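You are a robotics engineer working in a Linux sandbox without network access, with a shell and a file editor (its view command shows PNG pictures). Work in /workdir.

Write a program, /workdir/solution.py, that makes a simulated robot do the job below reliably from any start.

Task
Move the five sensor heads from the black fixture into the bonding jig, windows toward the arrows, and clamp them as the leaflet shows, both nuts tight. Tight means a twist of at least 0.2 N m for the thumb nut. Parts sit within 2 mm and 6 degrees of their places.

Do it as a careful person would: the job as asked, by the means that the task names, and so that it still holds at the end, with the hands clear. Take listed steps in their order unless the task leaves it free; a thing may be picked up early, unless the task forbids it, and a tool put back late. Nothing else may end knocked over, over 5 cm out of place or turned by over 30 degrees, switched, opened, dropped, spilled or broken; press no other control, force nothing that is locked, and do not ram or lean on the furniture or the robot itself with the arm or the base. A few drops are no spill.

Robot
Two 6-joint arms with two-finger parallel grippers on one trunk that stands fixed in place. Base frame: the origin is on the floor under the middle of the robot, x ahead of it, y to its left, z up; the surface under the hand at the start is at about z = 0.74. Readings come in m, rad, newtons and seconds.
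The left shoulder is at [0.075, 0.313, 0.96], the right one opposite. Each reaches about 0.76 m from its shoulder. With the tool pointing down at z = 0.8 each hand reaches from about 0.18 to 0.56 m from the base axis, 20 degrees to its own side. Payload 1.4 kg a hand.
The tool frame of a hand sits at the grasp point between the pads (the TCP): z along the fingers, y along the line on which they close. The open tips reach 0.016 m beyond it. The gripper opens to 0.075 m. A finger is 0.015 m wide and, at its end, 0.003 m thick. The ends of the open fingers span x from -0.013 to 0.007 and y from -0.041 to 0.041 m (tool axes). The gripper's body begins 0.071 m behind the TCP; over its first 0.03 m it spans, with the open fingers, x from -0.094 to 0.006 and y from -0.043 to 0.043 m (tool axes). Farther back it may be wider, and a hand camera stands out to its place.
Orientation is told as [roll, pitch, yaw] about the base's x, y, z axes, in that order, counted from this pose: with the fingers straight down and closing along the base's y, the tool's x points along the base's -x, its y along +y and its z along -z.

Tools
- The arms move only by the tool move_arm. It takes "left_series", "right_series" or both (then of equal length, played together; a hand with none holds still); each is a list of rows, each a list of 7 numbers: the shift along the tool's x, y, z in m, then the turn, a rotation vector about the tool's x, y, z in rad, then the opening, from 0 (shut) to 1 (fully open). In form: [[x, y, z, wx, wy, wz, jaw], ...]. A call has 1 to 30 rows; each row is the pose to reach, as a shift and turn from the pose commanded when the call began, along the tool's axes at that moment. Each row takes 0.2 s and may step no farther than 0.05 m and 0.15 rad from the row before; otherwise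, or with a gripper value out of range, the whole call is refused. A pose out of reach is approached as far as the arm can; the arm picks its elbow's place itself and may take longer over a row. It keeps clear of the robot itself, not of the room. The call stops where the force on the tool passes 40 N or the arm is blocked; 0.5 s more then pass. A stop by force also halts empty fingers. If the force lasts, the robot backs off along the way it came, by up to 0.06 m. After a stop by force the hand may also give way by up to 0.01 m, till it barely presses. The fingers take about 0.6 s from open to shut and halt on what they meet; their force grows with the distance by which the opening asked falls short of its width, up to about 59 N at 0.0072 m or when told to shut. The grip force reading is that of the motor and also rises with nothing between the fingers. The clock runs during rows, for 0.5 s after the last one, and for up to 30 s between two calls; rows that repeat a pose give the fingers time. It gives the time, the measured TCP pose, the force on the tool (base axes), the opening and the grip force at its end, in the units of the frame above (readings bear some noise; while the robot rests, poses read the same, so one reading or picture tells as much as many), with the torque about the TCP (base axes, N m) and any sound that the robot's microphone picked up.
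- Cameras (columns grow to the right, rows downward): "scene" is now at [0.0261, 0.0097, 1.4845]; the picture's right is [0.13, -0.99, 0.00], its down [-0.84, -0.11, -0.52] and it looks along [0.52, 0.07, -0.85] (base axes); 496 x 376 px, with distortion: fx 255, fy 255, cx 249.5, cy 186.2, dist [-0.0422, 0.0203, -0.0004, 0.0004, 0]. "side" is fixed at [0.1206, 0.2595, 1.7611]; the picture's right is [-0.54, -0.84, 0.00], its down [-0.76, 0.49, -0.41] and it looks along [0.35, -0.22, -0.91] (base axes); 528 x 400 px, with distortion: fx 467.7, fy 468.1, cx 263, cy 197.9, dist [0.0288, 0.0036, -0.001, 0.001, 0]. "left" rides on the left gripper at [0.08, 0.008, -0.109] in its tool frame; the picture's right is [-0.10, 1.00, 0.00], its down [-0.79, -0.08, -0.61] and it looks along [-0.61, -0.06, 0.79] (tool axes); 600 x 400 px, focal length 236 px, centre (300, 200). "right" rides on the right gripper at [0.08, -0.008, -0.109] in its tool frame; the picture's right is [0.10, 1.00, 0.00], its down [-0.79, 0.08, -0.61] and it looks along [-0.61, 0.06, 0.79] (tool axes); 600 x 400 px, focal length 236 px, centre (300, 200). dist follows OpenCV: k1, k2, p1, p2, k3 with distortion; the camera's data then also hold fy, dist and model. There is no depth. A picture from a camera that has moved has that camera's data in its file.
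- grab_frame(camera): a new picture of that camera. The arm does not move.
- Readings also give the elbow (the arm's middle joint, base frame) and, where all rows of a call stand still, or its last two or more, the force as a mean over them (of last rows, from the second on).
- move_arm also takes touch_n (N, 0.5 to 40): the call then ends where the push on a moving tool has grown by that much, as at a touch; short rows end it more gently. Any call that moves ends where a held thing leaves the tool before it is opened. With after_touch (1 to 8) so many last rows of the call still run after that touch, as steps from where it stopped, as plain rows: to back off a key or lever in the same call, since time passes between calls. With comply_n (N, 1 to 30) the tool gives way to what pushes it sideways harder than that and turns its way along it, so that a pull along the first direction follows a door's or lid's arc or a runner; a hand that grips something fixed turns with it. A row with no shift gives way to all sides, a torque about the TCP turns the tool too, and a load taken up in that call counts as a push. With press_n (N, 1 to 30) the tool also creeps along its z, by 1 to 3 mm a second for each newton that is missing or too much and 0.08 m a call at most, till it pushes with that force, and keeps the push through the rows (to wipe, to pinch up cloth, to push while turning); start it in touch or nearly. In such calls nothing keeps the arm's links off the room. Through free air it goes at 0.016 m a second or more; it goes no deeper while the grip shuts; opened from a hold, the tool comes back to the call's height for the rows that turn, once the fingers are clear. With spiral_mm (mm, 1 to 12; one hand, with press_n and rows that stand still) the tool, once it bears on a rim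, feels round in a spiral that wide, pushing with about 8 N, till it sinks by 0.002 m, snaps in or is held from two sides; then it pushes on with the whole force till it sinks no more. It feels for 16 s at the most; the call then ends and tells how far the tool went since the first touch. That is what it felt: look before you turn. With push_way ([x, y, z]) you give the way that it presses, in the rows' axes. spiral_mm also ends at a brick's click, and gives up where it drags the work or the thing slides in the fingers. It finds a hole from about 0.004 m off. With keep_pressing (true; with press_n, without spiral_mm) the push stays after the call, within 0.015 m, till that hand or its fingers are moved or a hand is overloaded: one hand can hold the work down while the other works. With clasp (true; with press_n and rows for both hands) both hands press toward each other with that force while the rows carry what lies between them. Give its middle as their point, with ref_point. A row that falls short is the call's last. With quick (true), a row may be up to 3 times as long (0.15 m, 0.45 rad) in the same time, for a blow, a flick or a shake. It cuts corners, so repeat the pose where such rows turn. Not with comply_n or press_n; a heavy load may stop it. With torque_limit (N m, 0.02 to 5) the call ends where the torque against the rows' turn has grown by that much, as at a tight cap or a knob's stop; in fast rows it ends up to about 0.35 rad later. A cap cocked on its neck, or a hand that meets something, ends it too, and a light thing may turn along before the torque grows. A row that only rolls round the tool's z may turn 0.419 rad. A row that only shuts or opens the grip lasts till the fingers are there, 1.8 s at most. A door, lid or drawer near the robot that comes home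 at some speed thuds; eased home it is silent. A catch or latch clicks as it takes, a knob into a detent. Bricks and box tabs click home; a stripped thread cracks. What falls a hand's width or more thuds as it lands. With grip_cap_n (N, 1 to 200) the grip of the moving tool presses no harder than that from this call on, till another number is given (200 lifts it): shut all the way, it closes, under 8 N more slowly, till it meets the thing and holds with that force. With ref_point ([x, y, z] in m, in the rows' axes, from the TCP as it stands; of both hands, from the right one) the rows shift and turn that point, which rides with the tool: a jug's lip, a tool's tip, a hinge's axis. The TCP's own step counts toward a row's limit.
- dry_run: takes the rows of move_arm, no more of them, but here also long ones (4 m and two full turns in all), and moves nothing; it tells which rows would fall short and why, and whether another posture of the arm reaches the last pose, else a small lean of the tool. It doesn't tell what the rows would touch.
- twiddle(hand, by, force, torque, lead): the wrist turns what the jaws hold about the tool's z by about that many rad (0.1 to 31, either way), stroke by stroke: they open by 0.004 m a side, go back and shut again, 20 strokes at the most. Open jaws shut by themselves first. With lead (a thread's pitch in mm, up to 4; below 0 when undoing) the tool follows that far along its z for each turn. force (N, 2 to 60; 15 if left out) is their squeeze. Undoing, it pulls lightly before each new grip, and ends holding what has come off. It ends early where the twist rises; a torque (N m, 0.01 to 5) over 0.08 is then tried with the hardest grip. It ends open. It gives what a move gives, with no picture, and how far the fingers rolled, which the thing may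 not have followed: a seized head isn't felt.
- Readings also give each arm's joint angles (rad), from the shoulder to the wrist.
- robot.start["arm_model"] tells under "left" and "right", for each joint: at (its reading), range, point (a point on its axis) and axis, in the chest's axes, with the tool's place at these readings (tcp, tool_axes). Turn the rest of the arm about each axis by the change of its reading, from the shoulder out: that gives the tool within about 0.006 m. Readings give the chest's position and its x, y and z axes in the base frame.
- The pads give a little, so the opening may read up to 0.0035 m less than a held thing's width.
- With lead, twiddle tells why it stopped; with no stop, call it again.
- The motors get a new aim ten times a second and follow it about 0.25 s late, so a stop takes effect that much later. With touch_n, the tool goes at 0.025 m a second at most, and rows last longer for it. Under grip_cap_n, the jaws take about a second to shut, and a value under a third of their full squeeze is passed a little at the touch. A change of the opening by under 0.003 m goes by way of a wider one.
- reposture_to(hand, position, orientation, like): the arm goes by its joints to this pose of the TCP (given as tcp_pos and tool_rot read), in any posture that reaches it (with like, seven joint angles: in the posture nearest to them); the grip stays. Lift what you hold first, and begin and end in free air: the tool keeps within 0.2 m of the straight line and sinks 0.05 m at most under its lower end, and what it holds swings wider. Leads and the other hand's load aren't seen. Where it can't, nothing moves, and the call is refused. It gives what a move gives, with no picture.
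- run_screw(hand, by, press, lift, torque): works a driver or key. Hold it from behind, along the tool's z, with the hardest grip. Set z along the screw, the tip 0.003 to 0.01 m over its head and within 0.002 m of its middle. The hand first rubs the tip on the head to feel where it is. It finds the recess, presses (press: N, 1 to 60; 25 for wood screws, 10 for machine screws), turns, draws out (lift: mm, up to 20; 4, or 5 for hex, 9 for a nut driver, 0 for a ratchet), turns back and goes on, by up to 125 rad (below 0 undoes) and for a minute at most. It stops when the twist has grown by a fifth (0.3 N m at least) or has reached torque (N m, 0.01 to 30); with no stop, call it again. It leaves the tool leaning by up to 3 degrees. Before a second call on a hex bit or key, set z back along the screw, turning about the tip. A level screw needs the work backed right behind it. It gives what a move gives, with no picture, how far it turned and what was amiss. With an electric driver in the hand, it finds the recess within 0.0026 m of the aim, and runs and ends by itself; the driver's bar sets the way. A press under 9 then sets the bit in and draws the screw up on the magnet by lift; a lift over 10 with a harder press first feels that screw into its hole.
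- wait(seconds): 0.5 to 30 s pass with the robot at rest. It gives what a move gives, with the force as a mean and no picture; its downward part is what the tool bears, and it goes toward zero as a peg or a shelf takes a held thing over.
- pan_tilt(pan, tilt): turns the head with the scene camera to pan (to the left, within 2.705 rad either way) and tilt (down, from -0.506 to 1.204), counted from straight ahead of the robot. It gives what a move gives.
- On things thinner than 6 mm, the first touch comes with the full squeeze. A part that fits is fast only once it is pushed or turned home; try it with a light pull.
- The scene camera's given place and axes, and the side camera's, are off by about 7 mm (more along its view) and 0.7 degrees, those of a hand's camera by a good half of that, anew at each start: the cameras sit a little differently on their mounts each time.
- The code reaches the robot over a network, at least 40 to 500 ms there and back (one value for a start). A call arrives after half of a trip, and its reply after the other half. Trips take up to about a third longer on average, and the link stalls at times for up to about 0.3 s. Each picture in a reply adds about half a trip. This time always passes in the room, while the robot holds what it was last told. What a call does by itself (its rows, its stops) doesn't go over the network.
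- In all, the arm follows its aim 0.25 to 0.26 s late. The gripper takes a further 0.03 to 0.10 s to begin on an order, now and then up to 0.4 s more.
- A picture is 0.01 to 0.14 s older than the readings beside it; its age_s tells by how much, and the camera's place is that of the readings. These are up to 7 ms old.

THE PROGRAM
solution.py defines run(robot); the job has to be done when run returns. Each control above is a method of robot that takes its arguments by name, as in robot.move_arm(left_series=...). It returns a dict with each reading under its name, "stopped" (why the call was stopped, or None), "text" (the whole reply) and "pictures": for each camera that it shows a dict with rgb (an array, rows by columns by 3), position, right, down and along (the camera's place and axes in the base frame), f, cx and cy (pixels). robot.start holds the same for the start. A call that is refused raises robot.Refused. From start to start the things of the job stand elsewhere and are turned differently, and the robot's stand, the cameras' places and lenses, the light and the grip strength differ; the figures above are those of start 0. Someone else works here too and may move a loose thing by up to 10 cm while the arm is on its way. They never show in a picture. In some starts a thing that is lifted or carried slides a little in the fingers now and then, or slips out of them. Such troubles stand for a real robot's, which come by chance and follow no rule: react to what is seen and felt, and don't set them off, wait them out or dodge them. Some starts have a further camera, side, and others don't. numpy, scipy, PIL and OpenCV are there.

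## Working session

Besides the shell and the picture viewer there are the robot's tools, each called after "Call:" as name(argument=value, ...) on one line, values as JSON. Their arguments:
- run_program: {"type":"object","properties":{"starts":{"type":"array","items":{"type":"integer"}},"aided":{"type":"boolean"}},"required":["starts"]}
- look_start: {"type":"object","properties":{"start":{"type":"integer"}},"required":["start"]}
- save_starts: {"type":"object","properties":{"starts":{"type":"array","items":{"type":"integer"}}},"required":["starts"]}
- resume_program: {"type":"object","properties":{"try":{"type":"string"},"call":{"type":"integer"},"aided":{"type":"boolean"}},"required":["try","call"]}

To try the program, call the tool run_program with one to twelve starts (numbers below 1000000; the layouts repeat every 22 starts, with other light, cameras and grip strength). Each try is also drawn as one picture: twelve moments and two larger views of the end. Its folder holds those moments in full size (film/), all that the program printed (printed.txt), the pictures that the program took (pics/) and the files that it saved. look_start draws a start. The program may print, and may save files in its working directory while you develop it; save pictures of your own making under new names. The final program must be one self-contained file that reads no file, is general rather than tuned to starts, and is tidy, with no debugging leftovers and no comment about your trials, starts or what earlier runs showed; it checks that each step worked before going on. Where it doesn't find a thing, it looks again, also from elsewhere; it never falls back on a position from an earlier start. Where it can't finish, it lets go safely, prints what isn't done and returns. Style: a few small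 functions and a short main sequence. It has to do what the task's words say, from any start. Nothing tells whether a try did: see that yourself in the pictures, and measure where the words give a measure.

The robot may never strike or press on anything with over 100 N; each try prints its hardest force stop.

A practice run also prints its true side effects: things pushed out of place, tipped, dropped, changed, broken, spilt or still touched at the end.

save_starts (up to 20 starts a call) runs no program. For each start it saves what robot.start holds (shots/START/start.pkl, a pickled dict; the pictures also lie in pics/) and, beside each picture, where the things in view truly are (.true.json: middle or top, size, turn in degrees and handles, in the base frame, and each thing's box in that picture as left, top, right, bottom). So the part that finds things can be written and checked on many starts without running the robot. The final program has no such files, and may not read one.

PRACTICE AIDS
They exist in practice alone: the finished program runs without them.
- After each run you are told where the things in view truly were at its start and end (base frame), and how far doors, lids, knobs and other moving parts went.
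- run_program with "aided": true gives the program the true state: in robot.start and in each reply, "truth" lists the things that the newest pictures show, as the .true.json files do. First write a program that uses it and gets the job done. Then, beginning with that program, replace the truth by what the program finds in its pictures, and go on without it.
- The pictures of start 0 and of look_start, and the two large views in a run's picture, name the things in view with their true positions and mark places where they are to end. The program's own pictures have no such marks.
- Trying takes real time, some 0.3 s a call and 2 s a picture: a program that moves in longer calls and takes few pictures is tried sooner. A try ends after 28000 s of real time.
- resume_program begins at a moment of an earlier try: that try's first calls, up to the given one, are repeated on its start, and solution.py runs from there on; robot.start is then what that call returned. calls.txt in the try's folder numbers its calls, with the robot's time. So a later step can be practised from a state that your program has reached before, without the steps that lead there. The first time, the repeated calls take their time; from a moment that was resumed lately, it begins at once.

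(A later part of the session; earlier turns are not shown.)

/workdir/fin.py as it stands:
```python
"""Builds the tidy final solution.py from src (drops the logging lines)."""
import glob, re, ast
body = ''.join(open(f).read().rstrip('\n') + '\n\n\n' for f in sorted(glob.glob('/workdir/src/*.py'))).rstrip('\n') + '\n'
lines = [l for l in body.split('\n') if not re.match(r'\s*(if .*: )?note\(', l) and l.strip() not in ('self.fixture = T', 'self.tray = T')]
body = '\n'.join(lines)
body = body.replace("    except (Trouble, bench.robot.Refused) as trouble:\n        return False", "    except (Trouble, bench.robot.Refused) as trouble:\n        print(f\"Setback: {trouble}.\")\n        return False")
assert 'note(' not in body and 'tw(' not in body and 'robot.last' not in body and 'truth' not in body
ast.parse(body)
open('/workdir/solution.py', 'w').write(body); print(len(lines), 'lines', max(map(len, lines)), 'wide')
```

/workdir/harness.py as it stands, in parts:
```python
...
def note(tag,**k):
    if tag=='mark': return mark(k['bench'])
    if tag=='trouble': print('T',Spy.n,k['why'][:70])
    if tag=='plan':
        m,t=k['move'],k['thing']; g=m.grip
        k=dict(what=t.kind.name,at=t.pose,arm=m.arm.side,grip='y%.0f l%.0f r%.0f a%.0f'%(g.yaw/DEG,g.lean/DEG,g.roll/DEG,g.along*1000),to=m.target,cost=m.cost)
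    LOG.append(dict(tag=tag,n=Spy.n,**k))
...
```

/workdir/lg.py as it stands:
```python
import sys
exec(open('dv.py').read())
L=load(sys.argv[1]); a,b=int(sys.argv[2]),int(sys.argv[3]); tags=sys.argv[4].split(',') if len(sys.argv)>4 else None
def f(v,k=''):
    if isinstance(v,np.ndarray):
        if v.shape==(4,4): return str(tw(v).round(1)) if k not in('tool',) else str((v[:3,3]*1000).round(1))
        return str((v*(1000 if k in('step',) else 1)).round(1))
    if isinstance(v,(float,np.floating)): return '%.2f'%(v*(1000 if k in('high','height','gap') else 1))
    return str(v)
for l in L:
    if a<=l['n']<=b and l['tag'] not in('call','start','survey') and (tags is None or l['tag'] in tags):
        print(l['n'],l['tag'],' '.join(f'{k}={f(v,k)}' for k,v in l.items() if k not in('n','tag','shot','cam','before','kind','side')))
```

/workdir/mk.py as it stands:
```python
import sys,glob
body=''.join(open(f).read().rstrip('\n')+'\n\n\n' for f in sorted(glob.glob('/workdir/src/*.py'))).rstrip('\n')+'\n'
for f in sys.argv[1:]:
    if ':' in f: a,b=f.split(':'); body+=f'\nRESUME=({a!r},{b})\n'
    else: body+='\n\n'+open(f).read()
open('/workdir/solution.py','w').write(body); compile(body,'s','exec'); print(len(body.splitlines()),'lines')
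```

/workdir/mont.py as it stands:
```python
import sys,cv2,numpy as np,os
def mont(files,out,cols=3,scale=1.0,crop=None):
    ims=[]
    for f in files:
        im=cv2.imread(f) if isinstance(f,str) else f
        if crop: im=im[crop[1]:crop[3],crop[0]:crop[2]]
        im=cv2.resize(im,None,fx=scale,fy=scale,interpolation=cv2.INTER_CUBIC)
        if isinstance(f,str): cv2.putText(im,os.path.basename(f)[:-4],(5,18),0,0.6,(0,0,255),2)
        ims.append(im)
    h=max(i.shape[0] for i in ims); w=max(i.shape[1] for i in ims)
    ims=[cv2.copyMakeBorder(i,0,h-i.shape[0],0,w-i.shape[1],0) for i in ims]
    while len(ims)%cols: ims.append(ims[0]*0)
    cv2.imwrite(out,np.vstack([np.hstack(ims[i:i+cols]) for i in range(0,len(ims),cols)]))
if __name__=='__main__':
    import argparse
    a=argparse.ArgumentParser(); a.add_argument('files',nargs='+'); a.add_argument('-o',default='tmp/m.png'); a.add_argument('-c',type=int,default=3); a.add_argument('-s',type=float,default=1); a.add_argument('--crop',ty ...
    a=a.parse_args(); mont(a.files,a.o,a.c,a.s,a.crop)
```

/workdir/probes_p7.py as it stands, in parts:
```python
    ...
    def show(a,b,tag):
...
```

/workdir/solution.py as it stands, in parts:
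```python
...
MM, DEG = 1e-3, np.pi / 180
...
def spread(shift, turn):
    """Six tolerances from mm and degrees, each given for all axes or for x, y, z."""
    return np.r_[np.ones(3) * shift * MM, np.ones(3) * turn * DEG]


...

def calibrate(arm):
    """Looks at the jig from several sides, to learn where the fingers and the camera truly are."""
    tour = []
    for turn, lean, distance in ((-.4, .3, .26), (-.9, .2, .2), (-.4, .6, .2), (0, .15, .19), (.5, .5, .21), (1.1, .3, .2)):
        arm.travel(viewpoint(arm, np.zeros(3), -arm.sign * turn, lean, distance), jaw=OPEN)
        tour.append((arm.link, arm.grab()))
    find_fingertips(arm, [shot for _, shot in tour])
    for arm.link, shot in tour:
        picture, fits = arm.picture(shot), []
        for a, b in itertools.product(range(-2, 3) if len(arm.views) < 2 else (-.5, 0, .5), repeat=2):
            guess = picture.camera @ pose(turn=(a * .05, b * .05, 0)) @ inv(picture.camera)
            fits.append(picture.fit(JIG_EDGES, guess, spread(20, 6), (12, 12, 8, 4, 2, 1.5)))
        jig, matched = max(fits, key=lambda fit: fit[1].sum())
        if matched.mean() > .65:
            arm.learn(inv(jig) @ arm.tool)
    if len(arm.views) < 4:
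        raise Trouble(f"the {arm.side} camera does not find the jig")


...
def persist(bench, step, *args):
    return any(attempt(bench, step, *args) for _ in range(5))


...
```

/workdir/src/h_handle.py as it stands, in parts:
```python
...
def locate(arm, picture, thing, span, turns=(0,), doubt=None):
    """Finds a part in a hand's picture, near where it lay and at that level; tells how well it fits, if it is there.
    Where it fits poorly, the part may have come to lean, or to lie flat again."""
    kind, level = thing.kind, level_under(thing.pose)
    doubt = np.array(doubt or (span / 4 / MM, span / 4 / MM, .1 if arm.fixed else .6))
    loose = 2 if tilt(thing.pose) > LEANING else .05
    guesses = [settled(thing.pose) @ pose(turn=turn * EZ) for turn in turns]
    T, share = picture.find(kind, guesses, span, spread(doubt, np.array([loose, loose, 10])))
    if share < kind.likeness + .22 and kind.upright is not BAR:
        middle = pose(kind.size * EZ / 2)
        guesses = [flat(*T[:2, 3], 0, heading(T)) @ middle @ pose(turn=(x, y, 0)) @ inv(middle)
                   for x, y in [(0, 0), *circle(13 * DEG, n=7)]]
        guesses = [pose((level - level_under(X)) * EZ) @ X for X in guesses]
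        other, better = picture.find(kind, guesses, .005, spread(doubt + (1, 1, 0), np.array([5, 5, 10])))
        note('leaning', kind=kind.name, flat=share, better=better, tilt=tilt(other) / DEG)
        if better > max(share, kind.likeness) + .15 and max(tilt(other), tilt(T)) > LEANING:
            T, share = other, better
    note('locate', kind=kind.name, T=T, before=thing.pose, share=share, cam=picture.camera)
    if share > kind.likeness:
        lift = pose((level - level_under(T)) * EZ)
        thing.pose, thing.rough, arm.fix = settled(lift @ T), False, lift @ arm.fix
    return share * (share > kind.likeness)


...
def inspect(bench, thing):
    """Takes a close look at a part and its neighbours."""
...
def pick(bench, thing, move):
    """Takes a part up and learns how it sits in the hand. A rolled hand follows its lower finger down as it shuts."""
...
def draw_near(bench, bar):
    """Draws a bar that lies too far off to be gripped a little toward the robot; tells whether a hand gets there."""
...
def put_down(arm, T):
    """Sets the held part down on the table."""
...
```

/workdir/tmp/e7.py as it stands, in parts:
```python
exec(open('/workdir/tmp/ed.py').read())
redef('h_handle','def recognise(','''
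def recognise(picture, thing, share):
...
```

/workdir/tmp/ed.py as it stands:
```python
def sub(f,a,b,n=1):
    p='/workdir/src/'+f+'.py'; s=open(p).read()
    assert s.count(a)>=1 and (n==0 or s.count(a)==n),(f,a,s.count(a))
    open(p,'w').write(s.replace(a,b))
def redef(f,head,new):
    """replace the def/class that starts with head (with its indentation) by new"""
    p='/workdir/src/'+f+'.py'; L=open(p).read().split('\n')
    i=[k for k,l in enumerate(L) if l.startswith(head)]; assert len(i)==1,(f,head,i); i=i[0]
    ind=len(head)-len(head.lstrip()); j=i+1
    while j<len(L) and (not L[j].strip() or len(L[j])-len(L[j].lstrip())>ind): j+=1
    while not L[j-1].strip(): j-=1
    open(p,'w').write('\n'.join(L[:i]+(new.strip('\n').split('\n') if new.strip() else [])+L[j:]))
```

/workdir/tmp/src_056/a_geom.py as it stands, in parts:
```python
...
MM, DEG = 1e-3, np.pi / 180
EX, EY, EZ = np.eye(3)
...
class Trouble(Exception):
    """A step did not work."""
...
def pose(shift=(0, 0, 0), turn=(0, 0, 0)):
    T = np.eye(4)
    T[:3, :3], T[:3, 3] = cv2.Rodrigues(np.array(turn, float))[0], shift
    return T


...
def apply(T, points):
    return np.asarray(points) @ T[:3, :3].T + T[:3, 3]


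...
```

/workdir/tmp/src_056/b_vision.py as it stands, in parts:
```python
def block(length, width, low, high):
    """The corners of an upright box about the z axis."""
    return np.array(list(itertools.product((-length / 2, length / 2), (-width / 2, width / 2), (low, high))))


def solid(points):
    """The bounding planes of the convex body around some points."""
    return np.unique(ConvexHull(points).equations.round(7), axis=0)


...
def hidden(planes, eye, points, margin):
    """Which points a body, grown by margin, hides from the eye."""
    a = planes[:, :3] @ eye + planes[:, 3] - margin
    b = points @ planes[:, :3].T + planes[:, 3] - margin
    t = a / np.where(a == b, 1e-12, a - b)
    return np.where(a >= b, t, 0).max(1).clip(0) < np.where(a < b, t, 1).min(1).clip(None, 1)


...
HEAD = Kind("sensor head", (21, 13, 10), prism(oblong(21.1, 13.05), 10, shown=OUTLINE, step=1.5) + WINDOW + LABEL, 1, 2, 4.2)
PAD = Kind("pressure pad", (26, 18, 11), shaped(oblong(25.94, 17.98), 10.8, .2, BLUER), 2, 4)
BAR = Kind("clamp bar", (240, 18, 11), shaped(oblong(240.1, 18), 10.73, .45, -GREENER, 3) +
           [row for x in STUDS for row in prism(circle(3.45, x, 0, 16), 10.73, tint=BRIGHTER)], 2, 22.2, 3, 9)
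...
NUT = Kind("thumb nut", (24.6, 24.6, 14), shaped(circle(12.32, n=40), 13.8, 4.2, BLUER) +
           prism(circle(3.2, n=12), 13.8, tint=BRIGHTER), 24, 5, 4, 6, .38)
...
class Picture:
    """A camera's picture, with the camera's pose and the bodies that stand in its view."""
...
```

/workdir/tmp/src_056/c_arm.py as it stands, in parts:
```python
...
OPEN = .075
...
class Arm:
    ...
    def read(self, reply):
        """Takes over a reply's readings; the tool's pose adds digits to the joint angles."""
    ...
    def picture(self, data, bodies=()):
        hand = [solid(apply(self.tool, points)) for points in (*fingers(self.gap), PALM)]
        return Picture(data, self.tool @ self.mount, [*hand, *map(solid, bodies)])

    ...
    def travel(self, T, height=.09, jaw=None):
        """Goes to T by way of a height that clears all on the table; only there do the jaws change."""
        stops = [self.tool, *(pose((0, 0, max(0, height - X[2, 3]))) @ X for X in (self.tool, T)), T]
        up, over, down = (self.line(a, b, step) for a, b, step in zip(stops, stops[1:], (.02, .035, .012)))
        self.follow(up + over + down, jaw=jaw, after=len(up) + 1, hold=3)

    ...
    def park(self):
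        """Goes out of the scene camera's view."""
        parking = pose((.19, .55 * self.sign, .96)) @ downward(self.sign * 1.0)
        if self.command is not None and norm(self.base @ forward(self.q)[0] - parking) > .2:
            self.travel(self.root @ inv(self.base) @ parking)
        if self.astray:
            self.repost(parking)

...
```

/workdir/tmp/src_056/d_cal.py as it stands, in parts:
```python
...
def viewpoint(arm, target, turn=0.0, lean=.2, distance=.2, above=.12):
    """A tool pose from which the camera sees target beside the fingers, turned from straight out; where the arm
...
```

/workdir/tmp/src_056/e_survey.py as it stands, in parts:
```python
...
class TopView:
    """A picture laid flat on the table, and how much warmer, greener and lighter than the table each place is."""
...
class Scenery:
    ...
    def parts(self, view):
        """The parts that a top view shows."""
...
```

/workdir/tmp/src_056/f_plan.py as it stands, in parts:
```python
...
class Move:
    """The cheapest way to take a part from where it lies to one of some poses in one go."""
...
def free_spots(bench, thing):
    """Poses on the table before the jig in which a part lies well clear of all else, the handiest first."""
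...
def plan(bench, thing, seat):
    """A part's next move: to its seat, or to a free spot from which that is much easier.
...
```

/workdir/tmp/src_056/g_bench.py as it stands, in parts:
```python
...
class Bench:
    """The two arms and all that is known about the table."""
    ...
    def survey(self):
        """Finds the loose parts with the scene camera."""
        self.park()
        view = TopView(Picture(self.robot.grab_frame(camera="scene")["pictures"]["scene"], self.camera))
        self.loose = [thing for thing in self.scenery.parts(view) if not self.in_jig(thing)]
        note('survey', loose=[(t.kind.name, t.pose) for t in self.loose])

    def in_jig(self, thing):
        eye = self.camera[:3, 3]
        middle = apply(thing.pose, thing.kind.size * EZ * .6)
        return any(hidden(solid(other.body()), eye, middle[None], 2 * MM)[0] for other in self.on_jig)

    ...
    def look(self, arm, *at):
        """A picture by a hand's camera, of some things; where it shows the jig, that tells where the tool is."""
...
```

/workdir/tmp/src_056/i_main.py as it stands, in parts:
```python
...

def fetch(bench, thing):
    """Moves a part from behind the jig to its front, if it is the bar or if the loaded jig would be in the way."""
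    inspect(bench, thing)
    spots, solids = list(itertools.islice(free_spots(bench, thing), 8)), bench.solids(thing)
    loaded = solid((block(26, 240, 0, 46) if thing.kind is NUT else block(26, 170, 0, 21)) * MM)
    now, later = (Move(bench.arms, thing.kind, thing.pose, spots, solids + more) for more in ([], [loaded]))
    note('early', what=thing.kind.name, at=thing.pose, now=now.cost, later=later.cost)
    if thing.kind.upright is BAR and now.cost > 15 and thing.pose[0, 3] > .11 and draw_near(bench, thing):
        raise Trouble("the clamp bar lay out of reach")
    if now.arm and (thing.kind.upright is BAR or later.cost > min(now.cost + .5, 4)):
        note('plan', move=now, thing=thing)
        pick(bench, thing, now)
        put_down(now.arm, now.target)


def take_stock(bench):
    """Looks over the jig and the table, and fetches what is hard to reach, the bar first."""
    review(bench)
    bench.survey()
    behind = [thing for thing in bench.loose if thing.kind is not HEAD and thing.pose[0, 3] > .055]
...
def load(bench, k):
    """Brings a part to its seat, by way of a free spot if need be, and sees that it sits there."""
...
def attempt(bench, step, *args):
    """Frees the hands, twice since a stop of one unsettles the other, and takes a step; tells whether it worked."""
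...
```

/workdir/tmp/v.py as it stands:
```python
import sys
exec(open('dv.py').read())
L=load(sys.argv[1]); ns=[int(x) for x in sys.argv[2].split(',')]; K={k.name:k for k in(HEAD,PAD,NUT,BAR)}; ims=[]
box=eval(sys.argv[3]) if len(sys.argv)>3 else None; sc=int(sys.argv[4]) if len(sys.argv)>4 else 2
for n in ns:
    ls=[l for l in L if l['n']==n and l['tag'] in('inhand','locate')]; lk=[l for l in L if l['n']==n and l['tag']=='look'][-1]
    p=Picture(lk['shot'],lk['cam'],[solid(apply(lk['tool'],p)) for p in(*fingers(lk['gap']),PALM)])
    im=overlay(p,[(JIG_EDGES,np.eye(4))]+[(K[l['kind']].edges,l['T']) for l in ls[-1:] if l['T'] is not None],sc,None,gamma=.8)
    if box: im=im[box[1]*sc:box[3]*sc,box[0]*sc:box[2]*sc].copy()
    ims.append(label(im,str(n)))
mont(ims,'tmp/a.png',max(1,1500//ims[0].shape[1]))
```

```bash
cd /workdir && python3 - <<'EOF'
exec(open('/workdir/tmp/ed.py').read())
redef('i_main','def fetch(','''
def fetch(bench, thing):
    """Moves a part from behind the jig to its front, if it is the bar or if the loaded jig would be in the way.
    Where the reach asks for it, the hand leans closer over the jig's plate than it otherwise does."""
    inspect(bench, thing)
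    spots, solids = list(itertools.islice(free_spots(bench, thing), 8)), bench.solids(thing)
    loaded = solid((block(26, 240, 0, 46) if thing.kind is NUT else block(26, 170, 0, 21)) * MM)
    now, later = (Move(bench.arms, thing.kind, thing.pose, spots, solids + more) for more in ([], [loaded]))
    note('early', what=thing.kind.name, at=thing.pose, now=now.cost, later=later.cost)
    if thing.kind.upright is BAR and now.cost > 15 and thing.pose[0, 3] > .11 and draw_near(bench, thing):
        raise Trouble("the clamp bar lay out of reach")
    for _ in range(3):
        solids[:2] = [planes + (0, 0, 0, 2 * MM) for planes in solids[:2]]
        now = now if now.arm else Move(bench.arms, thing.kind, thing.pose, spots, solids)
    if now.arm and (thing.kind.upright is BAR or later.cost > min(now.cost + .5, 4)):
        note('plan', move=now, thing=thing)
        pick(bench, thing, now)
        put_down(now.arm, now.target)
''')
EOF
cat > tmp/probe_pad.py <<'EOF'
def run(robot):
    bench = Bench(robot)
    for _ in range(2):
        if attempt(bench, fetch, max((t for t in bench.loose if t.kind is PAD), key=lambda t: t.pose[0, 3])): break
    bench.survey()
EOF
python3 mk.py 056_start133:60 tmp/probe_pad.py harness.py; python3 lg.py 056_start138 100 260 plan,trouble,contact,gauge,joint,seated,locate,leaning,skip 2>&1 | cut -c1-170 | grep -v "locate T=\[ *[12][0-9]\." | head -70
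```

```text
1687 lines
100 locate T=[ -0.2 -71.9   3.8   0.    0.   -0.6] share=0.82
102 leaning flat=0.65 better=0.75 tilt=4.57
102 locate T=[  0.  -72.4   3.8  -0.    0.   -1.1] share=0.65
102 joint T=[ -0.1 -71.9   3.4   0.4   1.1  -0.8] share=0.74
102 seated what=sensor head miss=[-0.1  0.1 -0.5] turn=-0.83 tilt=1.19
107 leaning flat=0.74 better=0.79 tilt=4.68
107 plan what=sensor head at=[ 20.  246.8  22.2   0.    0.  -89.1] arm=left grip=y0 l20 r0 a0 to=[  0.  -36.    3.8   0.    0.    0. ] cost=0.51
133 gauge high=-1.12 miss=[-1.   0.6 -1.1 -0.1 -0.3  0.1]
142 contact high=0.02 miss=[ 0.   0.3  0.  -1.5 -0.9 -0.1] aim=(0, 0)
146 leaning flat=0.54 better=0.71 tilt=4.58
146 locate T=[ -0.2 -35.5   3.8   0.    0.   -0.7] share=0.54
146 leaning flat=0.72 better=0.75 tilt=1.82
146 locate T=[  -8.   -35.6    3.8    0.     0.  -178.8] share=0.72
148 leaning flat=0.69 better=0.75 tilt=6.43
148 locate T=[  -8.4  -36.     3.8    0.     0.  -177.4] share=0.69
148 joint T=[  -7.   -35.8    3.     6.5    2.4 -177. ] share=0.74
148 seated what=sensor head miss=[-7.   0.2 -0.9] turn=-177.20 tilt=4.47
148 trouble why=STRAY sensor head [  -7.   -35.8    3.    -0.    -0.  -177.2] True
148 trouble why=the sensor head does not sit right
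153 locate T=[  0.  -71.9   3.4  -0.    0.   -1. ] share=0.81
155 leaning flat=0.63 better=0.71 tilt=2.74
155 locate T=[  0.2 -72.    3.4  -0.    0.   -0.9] share=0.63
155 joint T=[ -0.  -71.9   3.2  -0.    1.1  -0.4] share=0.74
155 seated what=sensor head miss=[-0.   0.1 -0.7] turn=-0.36 tilt=1.14
160 leaning flat=0.65 better=0.74 tilt=5.20
160 locate T=[  -7.7  -36.     2.9   -0.     0.  -179.5] share=0.65
162 leaning flat=0.63 better=0.75 tilt=10.78
162 locate T=[  -7.6  -36.1    3.     0.     0.  -177.3] share=0.63
162 joint T=[  -7.5  -35.7    3.     2.     3.8 -177.4] share=0.64
162 seated what=sensor head miss=[-7.5  0.3 -0.8] turn=-177.47 tilt=2.80
162 trouble why=STRAY sensor head [  -7.5  -35.7    3.    -0.    -0.  -177.5] True
168 locate T=[ 109.5 -223.7   -8.    -0.    -0.   151.5] share=0.95
170 locate T=[ 120.3  -86.3  -12.     0.     0.  -175.9] share=0.83
173 plan what=sensor head at=[  -7.5  -35.7    3.    -0.    -0.  -177.5] arm=left grip=y180 l20 r0 a0 to=[-100.   40.  -12.    0.    0.   45.] cost=0.91
176 leaning flat=0.64 better=0.66 tilt=11.68
176 locate T=[  -7.4  -36.1    3.     0.     0.  -176.1] share=0.64
179 leaning flat=0.65 better=0.71 tilt=6.88
179 locate T=[  -7.4  -36.     3.     0.     0.  -179.6] share=0.65
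182 leaning flat=0.72 better=0.77 tilt=3.26
182 locate T=[  -7.5  -36.1    3.     0.    -0.  -178.1] share=0.72
185 leaning flat=0.73 better=0.76 tilt=2.52
185 locate T=[  -7.5  -36.1    3.     0.     0.  -177.3] share=0.73
187 leaning flat=0.71 better=0.71 tilt=15.29
187 locate T=[  -7.5  -35.8    3.     0.    -0.  -179.3] share=0.71
202 locate T=[-101.9   30.5  -12.     0.     0.  -134.1] share=0.82
202 plan what=sensor head at=[-101.9   30.5  -12.    -0.    -0.  -134.1] arm=left grip=y0 l20 r0 a0 to=[  0.  -36.    3.8   0.    0.    0. ] cost=0.80
205 leaning flat=0.00 better=0.00 tilt=13.00
205 locate T=[-101.9   30.5  -12.    -0.    -0.  -134.1] share=0.00
205 trouble why=the sensor head is not where it was
210 locate T=[  0.3 -71.9   3.2  -0.    0.   -0.1] share=0.84
212 leaning flat=0.69 better=0.71 tilt=3.81
212 locate T=[  0.2 -71.8   3.2  -0.    0.   -0.3] share=0.69
212 joint T=[ -0.1 -71.9   3.3  -0.1   1.3   0.2] share=0.75
212 seated what=sensor head miss=[-0.1  0.1 -0.6] turn=0.24 tilt=1.31
218 locate T=[ 109.1 -223.6   -8.    -0.    -0.   151.5] share=0.94
220 locate T=[120.2 -86.1 -12.   -0.   -0.  179.5] share=0.77
226 locate T=[-101.9  117.3  -12.     0.     0.  -100.9] share=0.81
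226 plan what=sensor head at=[-101.9  117.3  -12.    -0.    -0.  -100.9] arm=left grip=y0 l20 r0 a0 to=[  0.  -36.    3.8   0.    0.    0. ] cost=0.96
229 locate T=[-101.3  117.1  -12.    -0.    -0.  -100.4] share=0.91
232 locate T=[-101.2  117.1  -12.    -0.    -0.  -100.2] share=0.92
235 locate T=[-101.5  116.8  -12.    -0.    -0.  -100. ] share=0.97
244 gauge high=0.02 miss=[-0.2 -0.4  0.1 -0.8 -0.2 -0.1]
260 contact high=-0.12 miss=[-0.1 -0.1 -0.1 -1.4 -0.9  0.1] aim=(0, 0)
```

Call:
resume_program(try="056_start133", call=60, aided=false)

```text
start 133: the program ran to its end; ended at 184 s after 17 calls; force stops 0; side effects: none; picture: runs/057_start133/film.png
truly, at the start (base frame, m): sensor head middle [0.57, 0.363, 0.779], turned -90.0 degrees; pressure pad middle [0.44, 0.002, 0.745], turned -19.0 degrees; sensor head middle [0.57, 0.324, 0.779], turned -90.0 degrees; pressure pad middle [0.704, -0.029, 0.745], turned -81.0 degrees; sensor head middle [0.57, 0.285, 0.779], turned -90.0 degrees; pressure pad middle [0.461, -0.247, 0.745], turned 63.0 degrees; sensor head middle [0.57, 0.246, 0.779], turned -90.0 degrees; pressure pad middle [0.545, -0.223, 0.749], turned 83.0 degrees; sensor head middle [0.57, 0.207, 0.779], turned -90.0 degrees; pressure pad middle [0.56, -0.366, 0.749], turned -46.0 degrees; clamp bar middle [0.648, 0.037, 0.745], turned -85.0 degrees; thumb nut middle [0.661, -0.127, 0.747], turned 128.0 degrees; thumb nut middle [0.384, -0.114, 0.747], turned -159.0 degrees; kitting tray middle [0.575, -0.321, 0.744], turned -92.0 degrees
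truly, at the end (base frame, m): sensor head middle [0.57, 0.363, 0.779], turned -90.0 degrees; pressure pad middle [0.44, 0.002, 0.745], turned -19.0 degrees; sensor head middle [0.57, 0.324, 0.779], turned -90.0 degrees; pressure pad middle [0.424, 0.075, 0.745], turned -1.0 degrees; sensor head middle [0.57, 0.285, 0.779], turned -90.0 degrees; pressure pad middle [0.461, -0.247, 0.745], turned 63.0 degrees; sensor head middle [0.57, 0.246, 0.779], turned -90.0 degrees; pressure pad middle [0.545, -0.223, 0.749], turned 83.0 degrees; sensor head middle [0.57, 0.207, 0.779], turned -90.0 degrees; pressure pad middle [0.56, -0.366, 0.749], turned -46.0 degrees; clamp bar middle [0.364, 0.042, 0.745], turned -70.0 degrees; thumb nut middle [0.661, -0.127, 0.747], turned 128.0 degrees; thumb nut middle [0.384, -0.114, 0.747], turned -159.0 degrees
```

```bash
cd /workdir && python3 lg.py 047_start122 326 335 locate,leaning,joint,contact 2>&1 | cut -c1-150; python3 lg.py 047_start111 320 338 locate,leaning,joint,contact,seated 2>&1 | cut -c1-150; python3 - <<'EOF'
import pickle,glob
import numpy as np
rows=[]
for d in sorted(glob.glob('/workdir/runs/056_*')+glob.glob('/workdir/runs/047_*')+glob.glob('/workdir/runs/038_*')):
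    try: L=pickle.load(open(d+'/log.pkl','rb'))
    except Exception as e: continue
    for i,l in enumerate(L):
        if l['tag']=='leaning' and l['kind']=='sensor head' and l['flat']<.6:
            T=L[i+1]['T']; rows.append((round(l['flat'],2),round(l['better'],2),round(l['tilt']),d[-12:],l['n'],(T[:3,3]*1000).round().astype(int).tolist()))
for r in sorted(rows)[::-1][:50]: print(*r)
EOF
```

```text
328 contact high=-0.11 miss=[-0.   0.4 -0.1 -1.3  0.1 -0.1] aim=(0, 0)
332 leaning flat=0.54 better=0.66 tilt=8.80
332 locate T=[-0.2 72.4  3.8  0.  -0.   0.5] share=0.54
332 leaning flat=0.62 better=0.64 tilt=11.79
332 locate T=[  -8.1   72.4    3.8    0.    -0.  -179.1] share=0.62
334 leaning flat=0.72 better=0.81 tilt=7.21
334 locate T=[  -8.6   71.9    3.8    0.     0.  -179.3] share=0.72
334 joint T=[  -7.2   71.9    3.     6.3   -1.4 -179.3] share=0.70
330 contact high=0.36 miss=[ 0.4 -0.5  0.4 -1.5  0.4 -0.1] aim=(0, 0)
335 leaning flat=0.72 better=0.93 tilt=10.73
335 locate T=[ 1.2 71.3  5.4 -7.1 -8.   1.5] share=0.93
337 leaning flat=0.75 better=0.90 tilt=11.84
337 locate T=[ 1.  70.4  5.2 -7.9 -6.3 -3.7] share=0.75
337 joint T=[ -0.1  70.1   4.5 -10.8   0.3  -2.2] share=0.88
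337 seated what=sensor head miss=[-0.1 -1.9  0.6] turn=-2.21 tilt=10.79
0.59 0.81 8 /038_start89 234 [0, 1, 4]
0.59 0.71 5 /038_start88 332 [0, 72, 3]
0.59 0.69 5 056_start141 133 [0, -35, 4]
0.59 0.66 8 056_start141 254 [0, 72, 4]
0.59 0.62 5 056_start137 222 [1, 47, 4]
0.57 0.74 6 056_start138 349 [0, 36, 4]
0.57 0.6 6 /038_start88 300 [0, 72, 4]
0.56 0.69 5 056_start137 137 [0, -36, 4]
0.56 0.66 6 056_start141 213 [0, 36, 4]
0.56 0.63 6 056_start137 170 [0, 1, 4]
0.54 0.71 5 056_start138 146 [0, -36, 4]
0.54 0.68 7 056_start137 222 [0, 36, 4]
0.54 0.66 9 047_start122 332 [0, 72, 4]
0.53 0.6 11 056_start138 393 [0, 73, 4]
0.53 0.6 10 056_start138 393 [0, 73, 4]
0.37 0.57 14 047_start128 85 [12, 208, 22]
0.19 0.43 3 056_start137 224 [0, 45, 4]
0.0 0.0 13 056_start138 205 [-102, 30, -12]
0.0 0.0 13 056_start135 109 [-132, 80, -12]
```

```bash
cd /workdir && python3 lg.py 056_start137 214 232 locate,leaning,joint,contact,seated 2>&1 | cut -c1-150; python3 lg.py 056_start138 388 400 locate,leaning,joint,contact,seated 2>&1 | cut -c1-150; python3 tmp/v.py 056_start137 222,224,226,228 '(150,20,450,220)' 2
```

```text
218 contact high=0.31 miss=[-0.1  0.1  0.3 -1.1 -1.9 -0. ] aim=(0, 0)
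222 leaning flat=0.54 better=0.68 tilt=7.14
222 locate T=[-0.1 36.3  3.8  0.   0.   2.1] share=0.54
222 leaning flat=0.59 better=0.62 tilt=4.64
222 locate T=[ 0.7 46.5  3.8 -0.  -0.   2.6] share=0.59
224 leaning flat=0.19 better=0.43 tilt=2.95
224 locate T=[-0.2 45.4  3.8  0.  -0.  -6.2] share=0.19
224 leaning flat=0.76 better=0.82 tilt=4.21
224 locate T=[-0.5 36.2  3.8  0.   0.   2.5] share=0.76
224 joint T=[ 4.1 38.8 -5.4 -3.9 -1.5  0.2] share=0.29
226 leaning flat=0.68 better=0.69 tilt=4.85
226 locate T=[-0.6 36.4  3.8  0.   0.   1.2] share=0.68
226 joint T=[-0.1 36.5  3.2  1.7  0.6  2.1] share=0.71
226 seated what=sensor head miss=[-0.1  0.5 -0.6] turn=2.07 tilt=1.83
231 leaning flat=0.72 better=0.72 tilt=2.48
231 locate T=[ 20.  364.2  22.2   0.   -0.  -88.5] share=0.72
389 contact high=-0.06 miss=[-0.3 -0.1 -0.1 -1.9 -0.  -0.1] aim=(0, 0)
393 leaning flat=0.53 better=0.60 tilt=10.16
393 locate T=[-0.2 72.7  3.8  0.   0.   2.2] share=0.53
393 leaning flat=0.53 better=0.60 tilt=11.34
393 locate T=[-0.2 72.8  3.8  0.   0.   2.8] share=0.53
395 locate T=[-0.4 71.9  3.8 -0.   0.  -0.9] share=0.85
397 leaning flat=0.71 better=0.75 tilt=3.67
397 locate T=[-0.4 72.5  3.8  0.   0.   2.4] share=0.71
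397 joint T=[ 0.2 72.2  3.   0.7  0.5 -0.3] share=0.76
397 seated what=sensor head miss=[ 0.2  0.2 -0.8] turn=-0.28 tilt=0.84Traceback (most recent call last):
  File "/workdir/tmp/v.py", line 6, in <module>
    ls=[l for l in L if l['n']==n and l['tag'] in('inhand','locate')]; lk=[l for l in L if l['n']==n and l['tag']=='look'][-1]
                                                                          ~~~~~~~~~~~~~~~~~~~~~~~~~~~~~~~~~~~~~~~~~~~~~~~~^^^^
IndexError: list index out of range
```

View /workdir/tmp/a.png

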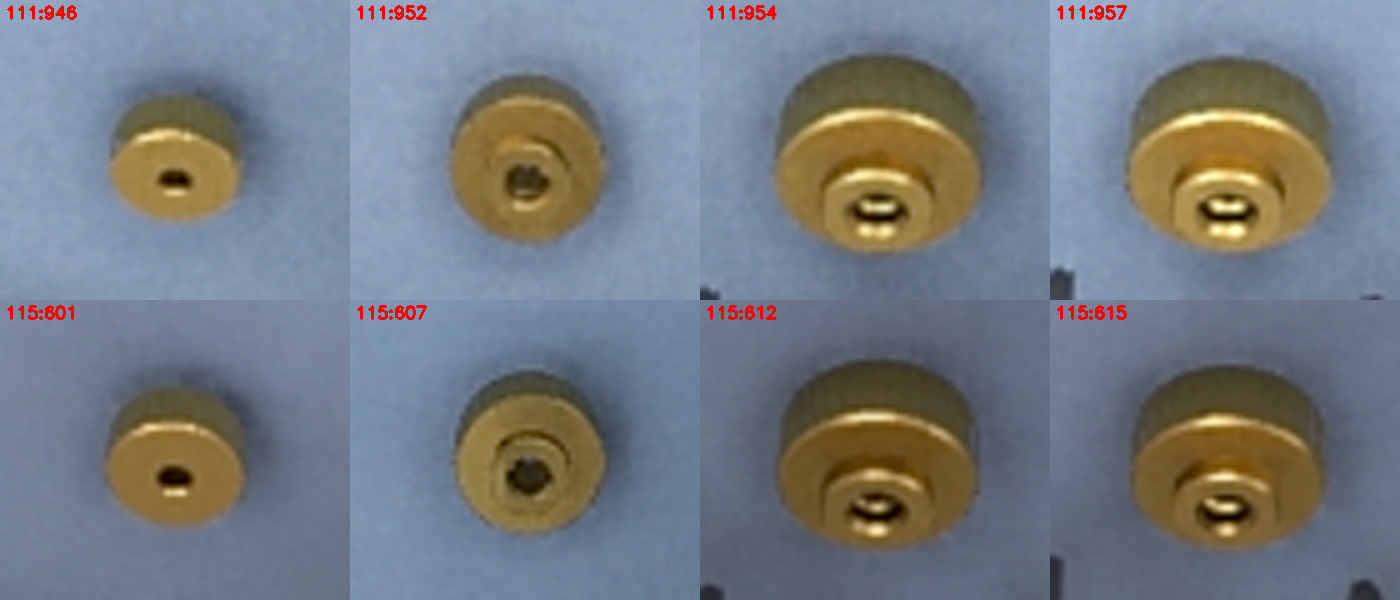

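```bash
cd /workdir && python3 - <<'EOF'
exec(open('/workdir/tmp/ed.py').read())
sub('h_handle',"            T, share = other, better\n","            T, share = other, better\n        elif kind is HEAD:\n            share = max(share, better - .1)\n")
import pickle,glob
import numpy as np
for d in sorted(glob.glob('/workdir/runs/056_*')):
    L=pickle.load(open(d+'/log.pkl','rb')); seq=[]; out=[]
    for l in L:
        if l['tag']=='twist': seq.append(l['torque'])
        if l['tag']=='tight':
            if l['tight']: out.append('free %.2f..%.2f last %s z %.1f'%(np.median(seq),np.percentile(seq,75),' '.join('%.2f'%t for t in seq[-4:]),l['T'][2,3]*1000))
            seq=[]
    print(d[-3:],' | '.join(out))
EOF
```

```text
132 free 0.11..0.12 last 0.17 0.28 0.52 0.79 z 31.0 | free 0.14..0.23 last 0.17 0.25 0.47 0.72 z 31.8
133 
134 free 0.10..0.11 last 0.14 0.14 0.30 0.53 z 31.1 | free 0.14..0.27 last 0.19 0.35 0.51 0.79 z 31.2
135 free 0.10..0.13 last 0.14 0.31 0.50 0.77 z 31.0 | free 0.14..0.17 last 0.14 0.17 0.30 0.58 z 32.0
136 free 0.08..0.10 last 0.11 0.21 0.40 0.70 z 31.1 | free 0.09..0.11 last 0.10 0.15 0.29 0.56 z 31.7
137 free 0.09..0.11 last 0.14 0.20 0.40 0.61 z 30.4 | free 0.10..0.11 last 0.13 0.20 0.36 0.56 z 31.7
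138 free 0.10..0.11 last 0.12 0.13 0.31 0.56 z 30.6 | free 0.09..0.10 last 0.15 0.24 0.40 0.67 z 31.6
139 free 0.09..0.11 last 0.18 0.34 0.49 0.77 z 31.1 | free 0.14..0.24 last 0.20 0.26 0.51 0.47 z 31.8
140 free 0.12..0.13 last 0.16 0.26 0.39 0.54 z 31.4 | free 0.25..0.44 last 0.06 0.13 0.37 0.64 z 31.7
141 free 0.10..0.12 last 0.10 0.18 0.33 0.60 z 30.3 | free 0.13..0.17 last 0.20 0.42 0.51 0.72 z 31.5
142 free 0.10..0.11 last 0.09 0.19 0.34 0.65 z 31.3 | free 0.09..0.17 last 0.10 0.17 0.34 0.57 z 31.5
```

```bash
cd /workdir && python3 - <<'EOF'
import pickle,glob
import numpy as np
n=0
for d in sorted(sum((glob.glob(f'/workdir/runs/{r}_*') for r in ('030','036','037','038','047','056')),[])):
    try: L=pickle.load(open(d+'/log.pkl','rb'))
    except Exception as e: continue
    n+=1; what=None; out=[]
    for i,l in enumerate(L):
        if l['tag']=='plan': what=l['what'].split()[-1]+' '+l['grip']
        if l['tag']=='call' and l['r'].get('stopped') and 'left the tool' in str(l['r']['stopped']):
            side='left' if 'left_series' in l['args'] else 'right'
            out.append(f"{l['n']} {what} at {np.round(l['r'][side+'_tcp_pos'],2).tolist()}")
    if out: print(d[-12:],'DONE' if 'Done:' in open(d+'/printed.txt').read() else 'fail',' | '.join(out))
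print(n)
EOF
sed -n 1,60p dv.py
```

```text
/030_start30 fail 62 bar y0 l30 r16 a-18 at [0.52, 0.09, 0.86]
/030_start34 DONE 723 bar y0 l25 r0 a-36 at [0.31, 0.01, 0.86] | 850 nut y0 l20 r0 a2 at [0.47, -0.44, 0.77]
/036_start46 fail 95 head y0 l20 r0 a0 at [0.5, 0.03, 0.78] | 338 head y0 l20 r0 a0 at [0.4, -0.05, 0.76]
/036_start52 fail 230 head y0 l25 r0 a0 at [0.55, -0.07, 0.78] | 577 head y0 l20 r0 a0 at [0.42, 0.01, 0.77]
/036_start60 fail 150 head y0 l30 r0 a0 at [0.5, -0.04, 0.78] | 191 head y0 l30 r0 a0 at [0.34, 0.04, 0.76] | 240 head y0 l30 r0 a0 at [0.34, 0.04, 0.76]
/036_start62 fail 237 head y0 l20 r0 a0 at [0.5, 0.03, 0.78] | 512 head y0 l20 r0 a0 at [0.4, 0.08, 0.77]
/037_start78 fail 54 bar y0 l40 r20 a-54 at [0.49, 0.05, 0.89]
/038_start91 DONE 687 nut y0 l20 r0 a2 at [0.54, -0.38, 0.84]
/038_start96 fail 73 pad y0 l45 r8 a0 at [0.64, -0.07, 0.86]
047_start109 DONE 649 nut y0 l20 r0 a2 at [0.3, -0.01, 0.78]
047_start111 fail 938 nut y0 l20 r0 a2 at [0.46, -0.1, 0.83]
047_start113 DONE 645 bar y0 l20 r0 a-36 at [0.36, 0.01, 0.88]
047_start115 fail 582 nut y0 l20 r0 a2 at [0.5, -0.04, 0.83]
71
import sys,pickle,time,glob,os; sys.path.insert(0,'/workdir')
from mont import mont
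for f in sorted(glob.glob('/workdir/src/*.py')): exec(compile(open(f).read(),f,'exec'))
np.set_printoptions(precision=2,suppress=True,linewidth=200)
def camT(pic):
    R=np.array([pic['right'],pic['down'],pic['along']]).T
    u,_,v=np.linalg.svd(R); T=np.eye(4); T[:3,:3]=u@v; T[:3,3]=pic['position']; return T
def tw(T): return twist(T)/spread(1,1)
def overlay(pic,items,s=3,box=None,margin=MM,gamma=1):
    im=cv2.resize((255*(pic.rgb[...,::-1]/255)**gamma).astype(np.uint8),None,fx=s,fy=s,interpolation=cv2.INTER_CUBIC)
    allp=[]
    for (E,T),col in zip(items,itertools.cycle([(0,0,255),(0,255,0),(255,0,255),(0,255,255)])):
        X=pic.showing(E,T,margin)[:,:3] if E.shape[1]>3 else E
        if len(X)==0: continue
        px=pic.project(apply(T,X))[0]; allp.append(px)
        for p in (px+.5)*s-.5:
            if np.abs(p).max()<9000: cv2.circle(im,(int(p[0]*16),int(p[1]*16)),14,col,-1,cv2.LINE_AA,4)
    if box:
        c=(allp[-1].min(0)+allp[-1].max(0))/2*s if allp else np.array([300,200])*s
        im=cv2.getRectSubPix(im,(box[0]*s,box[1]*s),(float(round(c[0]))+.5,float(round(c[1]))+.5))
    return im
def label(im,t): cv2.putText(im,t,(5,18),0,.55,(0,0,255),2); return im

def load(run):
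    LOG=pickle.load(open(f'/workdir/runs/{run}/log.pkl','rb')); last={}
    for l in LOG:
        if l['tag']=='call' and l['name']=='grab_frame': 
            last=l['r']['pictures'][l['args']['camera']]
            if last['rgb'].ndim<3: last['rgb']=cv2.imdecode(last['rgb'],1)
        elif l['tag']!='call': l['shot']=last
    return LOG
def crop(rgb,c,w,h,s,gamma=1):
    im=cv2.getRectSubPix(np.ascontiguousarray(rgb[...,::-1]).astype(np.uint8),(w,h),(float(round(c[0]))-.5,float(round(c[1]))-.5))
    return (255*(cv2.resize(im,None,fx=s,fy=s,interpolation=cv2.INTER_CUBIC)/255.)**gamma).astype(np.uint8)

def note(*a,**k): pass
```

```bash
cd /workdir && python3 - <<'EOF'
exec(open('/workdir/tmp/ed.py').read())
redef('g_bench','    def survey(','''
    def survey(self):
        """Finds the loose parts with the scene camera."""
        self.park()
        self.loose = self.loose_in(Picture(self.robot.grab_frame(camera="scene")["pictures"]["scene"], self.camera))
        note('survey', loose=[(t.kind.name, t.pose) for t in self.loose])

    def sightings(self):
        """The loose parts as the scene camera shows them; then, view by view, what more the hands' cameras show."""
        self.survey()
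        yield self.loose
        for arm, (x, y) in itertools.product(self.arms, ((.3, -.13), (.52, -.13), (.4, .15))):
            arm.other.park()
            arm.travel(viewpoint(arm, np.r_[arm.root[:2, 3] + (x, y * arm.sign), 0], 0, .2, .3), jaw=OPEN)
            found = self.loose_in(self.look(arm))
            self.loose += found
            yield found
''')
redef('g_bench','    def in_jig(','''
    def loose_in(self, picture):
        """The parts in a picture, but for those that are known to be on the jig."""
        def known(thing):
            middle = apply(thing.pose, [thing.kind.size * EZ * .6])
            return any(hidden(solid(other.body()), picture.camera[:3, 3], middle, 2 * MM)[0] for other in self.on_jig)

        return [thing for thing in self.scenery.parts(TopView(picture)) if not known(thing)]
''')
redef('i_main','def choose(','''
def candidates(bench, kind, seat):
    """The things that may be parts of a kind, the handiest first: one that is astray on the jig comes before all,
    one that the hand has missed twice comes late."""
    def rank(thing):
        misses = sum(norm((T - thing.pose)[:2, 3]) < .015 for T in bench.missed)
        return thing.kind is not kind, misses // 2, norm(thing.pose[:2, 3] - seat[:2, 3] + (.1, 0))

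    strays = [thing for thing in bench.on_jig if thing.kind is kind and thing.seat is None]
    for things in bench.sightings():
        yield from strays + sorted((thing for thing in things if {thing.kind, kind} in ({kind}, {PAD, NUT})), key=rank)
        strays = []


def choose(bench, kind, seat):
    """The handiest part of a kind that can be taken, and its next move."""
    trouble = Trouble(f"no {kind.name} is to be seen")
    for thing in candidates(bench, kind, seat):
        try:
            if thing not in bench.on_jig:
                thing.kind = kind
                inspect(bench, thing)
            return thing, plan(bench, thing, seat)
        except Trouble as why:
            note('skip', why=str(why))
            trouble = why
    raise trouble
''')
EOF
cat > tmp/probe_sweep.py <<'EOF'
def run(robot):
    bench = Bench(robot)
    for k, found in enumerate(bench.sightings()):
        print(k, [(t.kind.name.split()[-1], *(t.pose[:3, 3] * 1000).round().astype(int).tolist()) for t in found])
        bench.loose = []
    bench.park()
EOF
grep -n "in_jig" src/*.py; python3 mk.py 056_start133:60 tmp/probe_sweep.py harness.py
```

```text
1710 lines
```

Call:
resume_program(try="056_start133", call=60, aided=false)

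```text
start 133: the program ran to its end; ended at 190 s after 19 calls; force stops 0; side effects: none; picture: runs/058_start133/film.png
truly, at the start (base frame, m): sensor head middle [0.57, 0.363, 0.779], turned -90.0 degrees; pressure pad middle [0.44, 0.002, 0.745], turned -19.0 degrees; sensor head middle [0.57, 0.324, 0.779], turned -90.0 degrees; pressure pad middle [0.704, -0.029, 0.745], turned -81.0 degrees; sensor head middle [0.57, 0.285, 0.779], turned -90.0 degrees; pressure pad middle [0.461, -0.247, 0.745], turned 63.0 degrees; sensor head middle [0.57, 0.246, 0.779], turned -90.0 degrees; pressure pad middle [0.545, -0.223, 0.749], turned 83.0 degrees; sensor head middle [0.57, 0.207, 0.779], turned -90.0 degrees; pressure pad middle [0.56, -0.366, 0.749], turned -46.0 degrees; clamp bar middle [0.648, 0.037, 0.745], turned -85.0 degrees; thumb nut middle [0.661, -0.127, 0.747], turned 128.0 degrees; thumb nut middle [0.384, -0.114, 0.747], turned -159.0 degrees; kitting tray middle [0.575, -0.321, 0.744], turned -92.0 degrees
truly, at the end (base frame, m): sensor head middle [0.57, 0.363, 0.779], turned -90.0 degrees; pressure pad middle [0.44, 0.002, 0.745], turned -19.0 degrees; sensor head middle [0.57, 0.324, 0.779], turned -90.0 degrees; pressure pad middle [0.704, -0.029, 0.745], turned -81.0 degrees; sensor head middle [0.57, 0.285, 0.779], turned -90.0 degrees; pressure pad middle [0.461, -0.247, 0.745], turned 63.0 degrees; sensor head middle [0.57, 0.246, 0.779], turned -90.0 degrees; pressure pad middle [0.545, -0.223, 0.749], turned 83.0 degrees; sensor head middle [0.57, 0.207, 0.779], turned -90.0 degrees; pressure pad middle [0.56, -0.366, 0.749], turned -46.0 degrees; clamp bar middle [0.364, 0.042, 0.745], turned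 -70.0 degrees; thumb nut middle [0.661, -0.127, 0.747], turned 128.0 degrees; thumb nut middle [0.384, -0.114, 0.747], turned -159.0 degrees
0 [('nut', -165, -114, -12), ('pad', -109, 3, -12), ('pad', -88, -247, -12), ('pad', -4, -222, -8), ('pad', 12, -368, -8), ('nut', 113, -126, -12), ('pad', 155, -28, -12), ('bar', -185, 43, -12), ('head', 21, 324, 22), ('head', 23, 208, 22), ('head', 22, 246, 22), ('head', 22, 286, 22), ('head', 22, 364, 22)]
1 [('nut', -164, -114, -12), ('head', 27, 325, 22), ('head', 27, 365, 22)]
2 [('pad', -108, 4, -12), ('pad', -5, -221, -8), ('pad', 16, -361, -8), ('nut', 112, -129, -12), ('head', 23, 203, 22), ('head', 23, 243, 22), ('head', 23, 282, 22), ('head', 23, 321, 22), ('head', 23, 361, 22)]
3 [('head', 26, 206, 22), ('head', 26, 242, 22), ('head', 27, 285, 22), ('head', 27, 320, 22)]
4 [('nut', -165, -111, -12), ('pad', -90, -248, -12), ('pad', 10, -367, -8), ('nut', 112, -120, -12), ('pad', 155, -30, -12), ('bar', -200, 79, -12)]
5 [('pad', -109, 3, -12), ('pad', -4, -222, -8), ('pad', 11, -365, -8), ('nut', 114, -126, -12), ('pad', 157, -35, -12), ('head', 23, 213, 22), ('head', 23, 254, 22), ('head', 23, 293, 22), ('head', 23, 333, 22), ('head', 22, 371, 22)]
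6 [('pad', -91, -248, -12), ('pad', -8, -224, -8), ('nut', 108, -126, -12), ('pad', 147, -34, -12)]
```

```bash
cd /workdir && python3 - <<'EOF'
exec(open('/workdir/tmp/ed.py').read())
sub('g_bench',"            calibrate(arm)\n            arm.park()\n","")
sub('d_cal','def calibrate(arm):','def calibrate(bench, arm):')
sub('d_cal',"    tour = []\n","    tour = []\n    bench.park()\n")
sub('i_main',"        bench = Bench(robot)\n","        bench = Bench(robot)\n        if not all(persist(bench, calibrate, arm) for arm in bench.arms):\n            raise Trouble(\"a hand's camera does not find the jig\")\n")
sub('a_geom',"    return np.r_[np.ones(3) * shift * MM, np.ones(3) * turn * DEG]\n","    return np.r_[np.ones(3) * shift * MM, np.ones(3) * turn * DEG]\n",1)
EOF
python3 fin.py; cat > tmp/lint.py <<'EOF'
import ast,builtins,re,sys
src=open('/workdir/solution.py').read(); t=ast.parse(src)
loads={n.id for n in ast.walk(t) if isinstance(n,ast.Name) and isinstance(n.ctx,ast.Load)}
attrs={n.attr for n in ast.walk(t) if isinstance(n,ast.Attribute) and isinstance(n.ctx,ast.Load)}
for n in t.body:
    if isinstance(n,(ast.FunctionDef,ast.ClassDef)) and n.name not in loads: print('unused def',n.name)
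    if isinstance(n,ast.Assign):
        for x in ast.walk(n):
            if isinstance(x,ast.Name) and isinstance(x.ctx,ast.Store) and x.id not in loads: print('unused global',x.id)
    if isinstance(n,ast.ClassDef):
        for m in n.body:
            if isinstance(m,ast.FunctionDef) and not m.name.startswith('__') and m.name not in attrs: print('unused method',m.name)
for n in ast.walk(t):
    if isinstance(n,ast.Attribute) and isinstance(n.ctx,ast.Store) and n.attr not in attrs: print('unused attr',n.attr,n.lineno)
    if isinstance(n,ast.FunctionDef):
        ld={x.id for x in ast.walk(n) if isinstance(x,ast.Name) and isinstance(x.ctx,ast.Load)}
        for x in ast.walk(n):
            if isinstance(x,ast.Name) and isinstance(x.ctx,ast.Store) and x.id not in ld and x.id!='_': print('unused local',n.name,x.id)
            if isinstance(x,ast.arg) and x.arg not in ld and x.arg!='self': print('unused arg',n.name,x.arg)
stores={n.id for n in ast.walk(t) if isinstance(n,ast.Name) and isinstance(n.ctx,ast.Store)}|{n.name for n in ast.walk(t) if isinstance(n,(ast.FunctionDef,ast.ClassDef,ast.ExceptHandler))}|{n.arg for n in ast.walk(t) if isinstance(n,ast.arg)}|{(a.asname or a.name) for n in ast.walk(t) if isinstance(n,(ast.Import,ast.ImportFrom)) for a in n.names}
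print('undefined',loads-stores-set(dir(builtins)))
print('long',[(i+1,len(l)) for i,l in enumerate(src.split('\n')) if len(l)>125])
print('longest',sorted(((n.end_lineno-n.lineno+1,n.name) for n in ast.walk(t) if isinstance(n,ast.FunctionDef)),reverse=True)[:8])
print([m.start() for m in re.finditer(r'[^\n]\n\ndef |\n{4}',src)])
EOF
python3 tmp/lint.py; sed -n 62,90p solution.py
```

```text
1623 lines 130 wide
unused def run
unused local find_leaflet width
unused attr trays 796
unused attr along 857
undefined set()
long [(180, 126), (377, 128), (768, 126), (798, 129), (800, 130), (846, 127), (953, 127)]
longest [(34, 'come_beside'), (27, 'insert'), (25, 'search'), (22, 'turn_down'), (22, 'locate'), (20, 'let_go'), (20, 'examine'), (18, 'run')]
[660, 33560]

def downward(yaw, lean=0.0, roll=0.0):
    """A tool that points down, leant away from its camera and rolled sideways."""
    return pose(turn=yaw * EZ) @ pose(turn=roll * EX) @ pose(turn=(np.pi - lean) * EY)


def spread(shift, turn):
    """Six tolerances from mm and degrees, each given for all axes or for x, y, z."""
    return np.r_[np.ones(3) * shift * MM, np.ones(3) * turn * DEG]


def block(length, width, low, high):
    """The corners of an upright box about the z axis."""
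    return np.array(list(itertools.product((-length / 2, length / 2), (-width / 2, width / 2), (low, high))))


def solid(points):
    """The bounding planes of the convex body around some points."""
    return np.unique(ConvexHull(points).equations.round(7), axis=0)


def outside(planes, points):
    return (points @ planes[:, :3].T + planes[:, 3]).max(-1)


def hidden(planes, eye, points, margin):
    """Which points a body, grown by margin, hides from the eye."""
    a = planes[:, :3] @ eye + planes[:, 3] - margin
    b = points @ planes[:, :3].T + planes[:, 3] - margin
```

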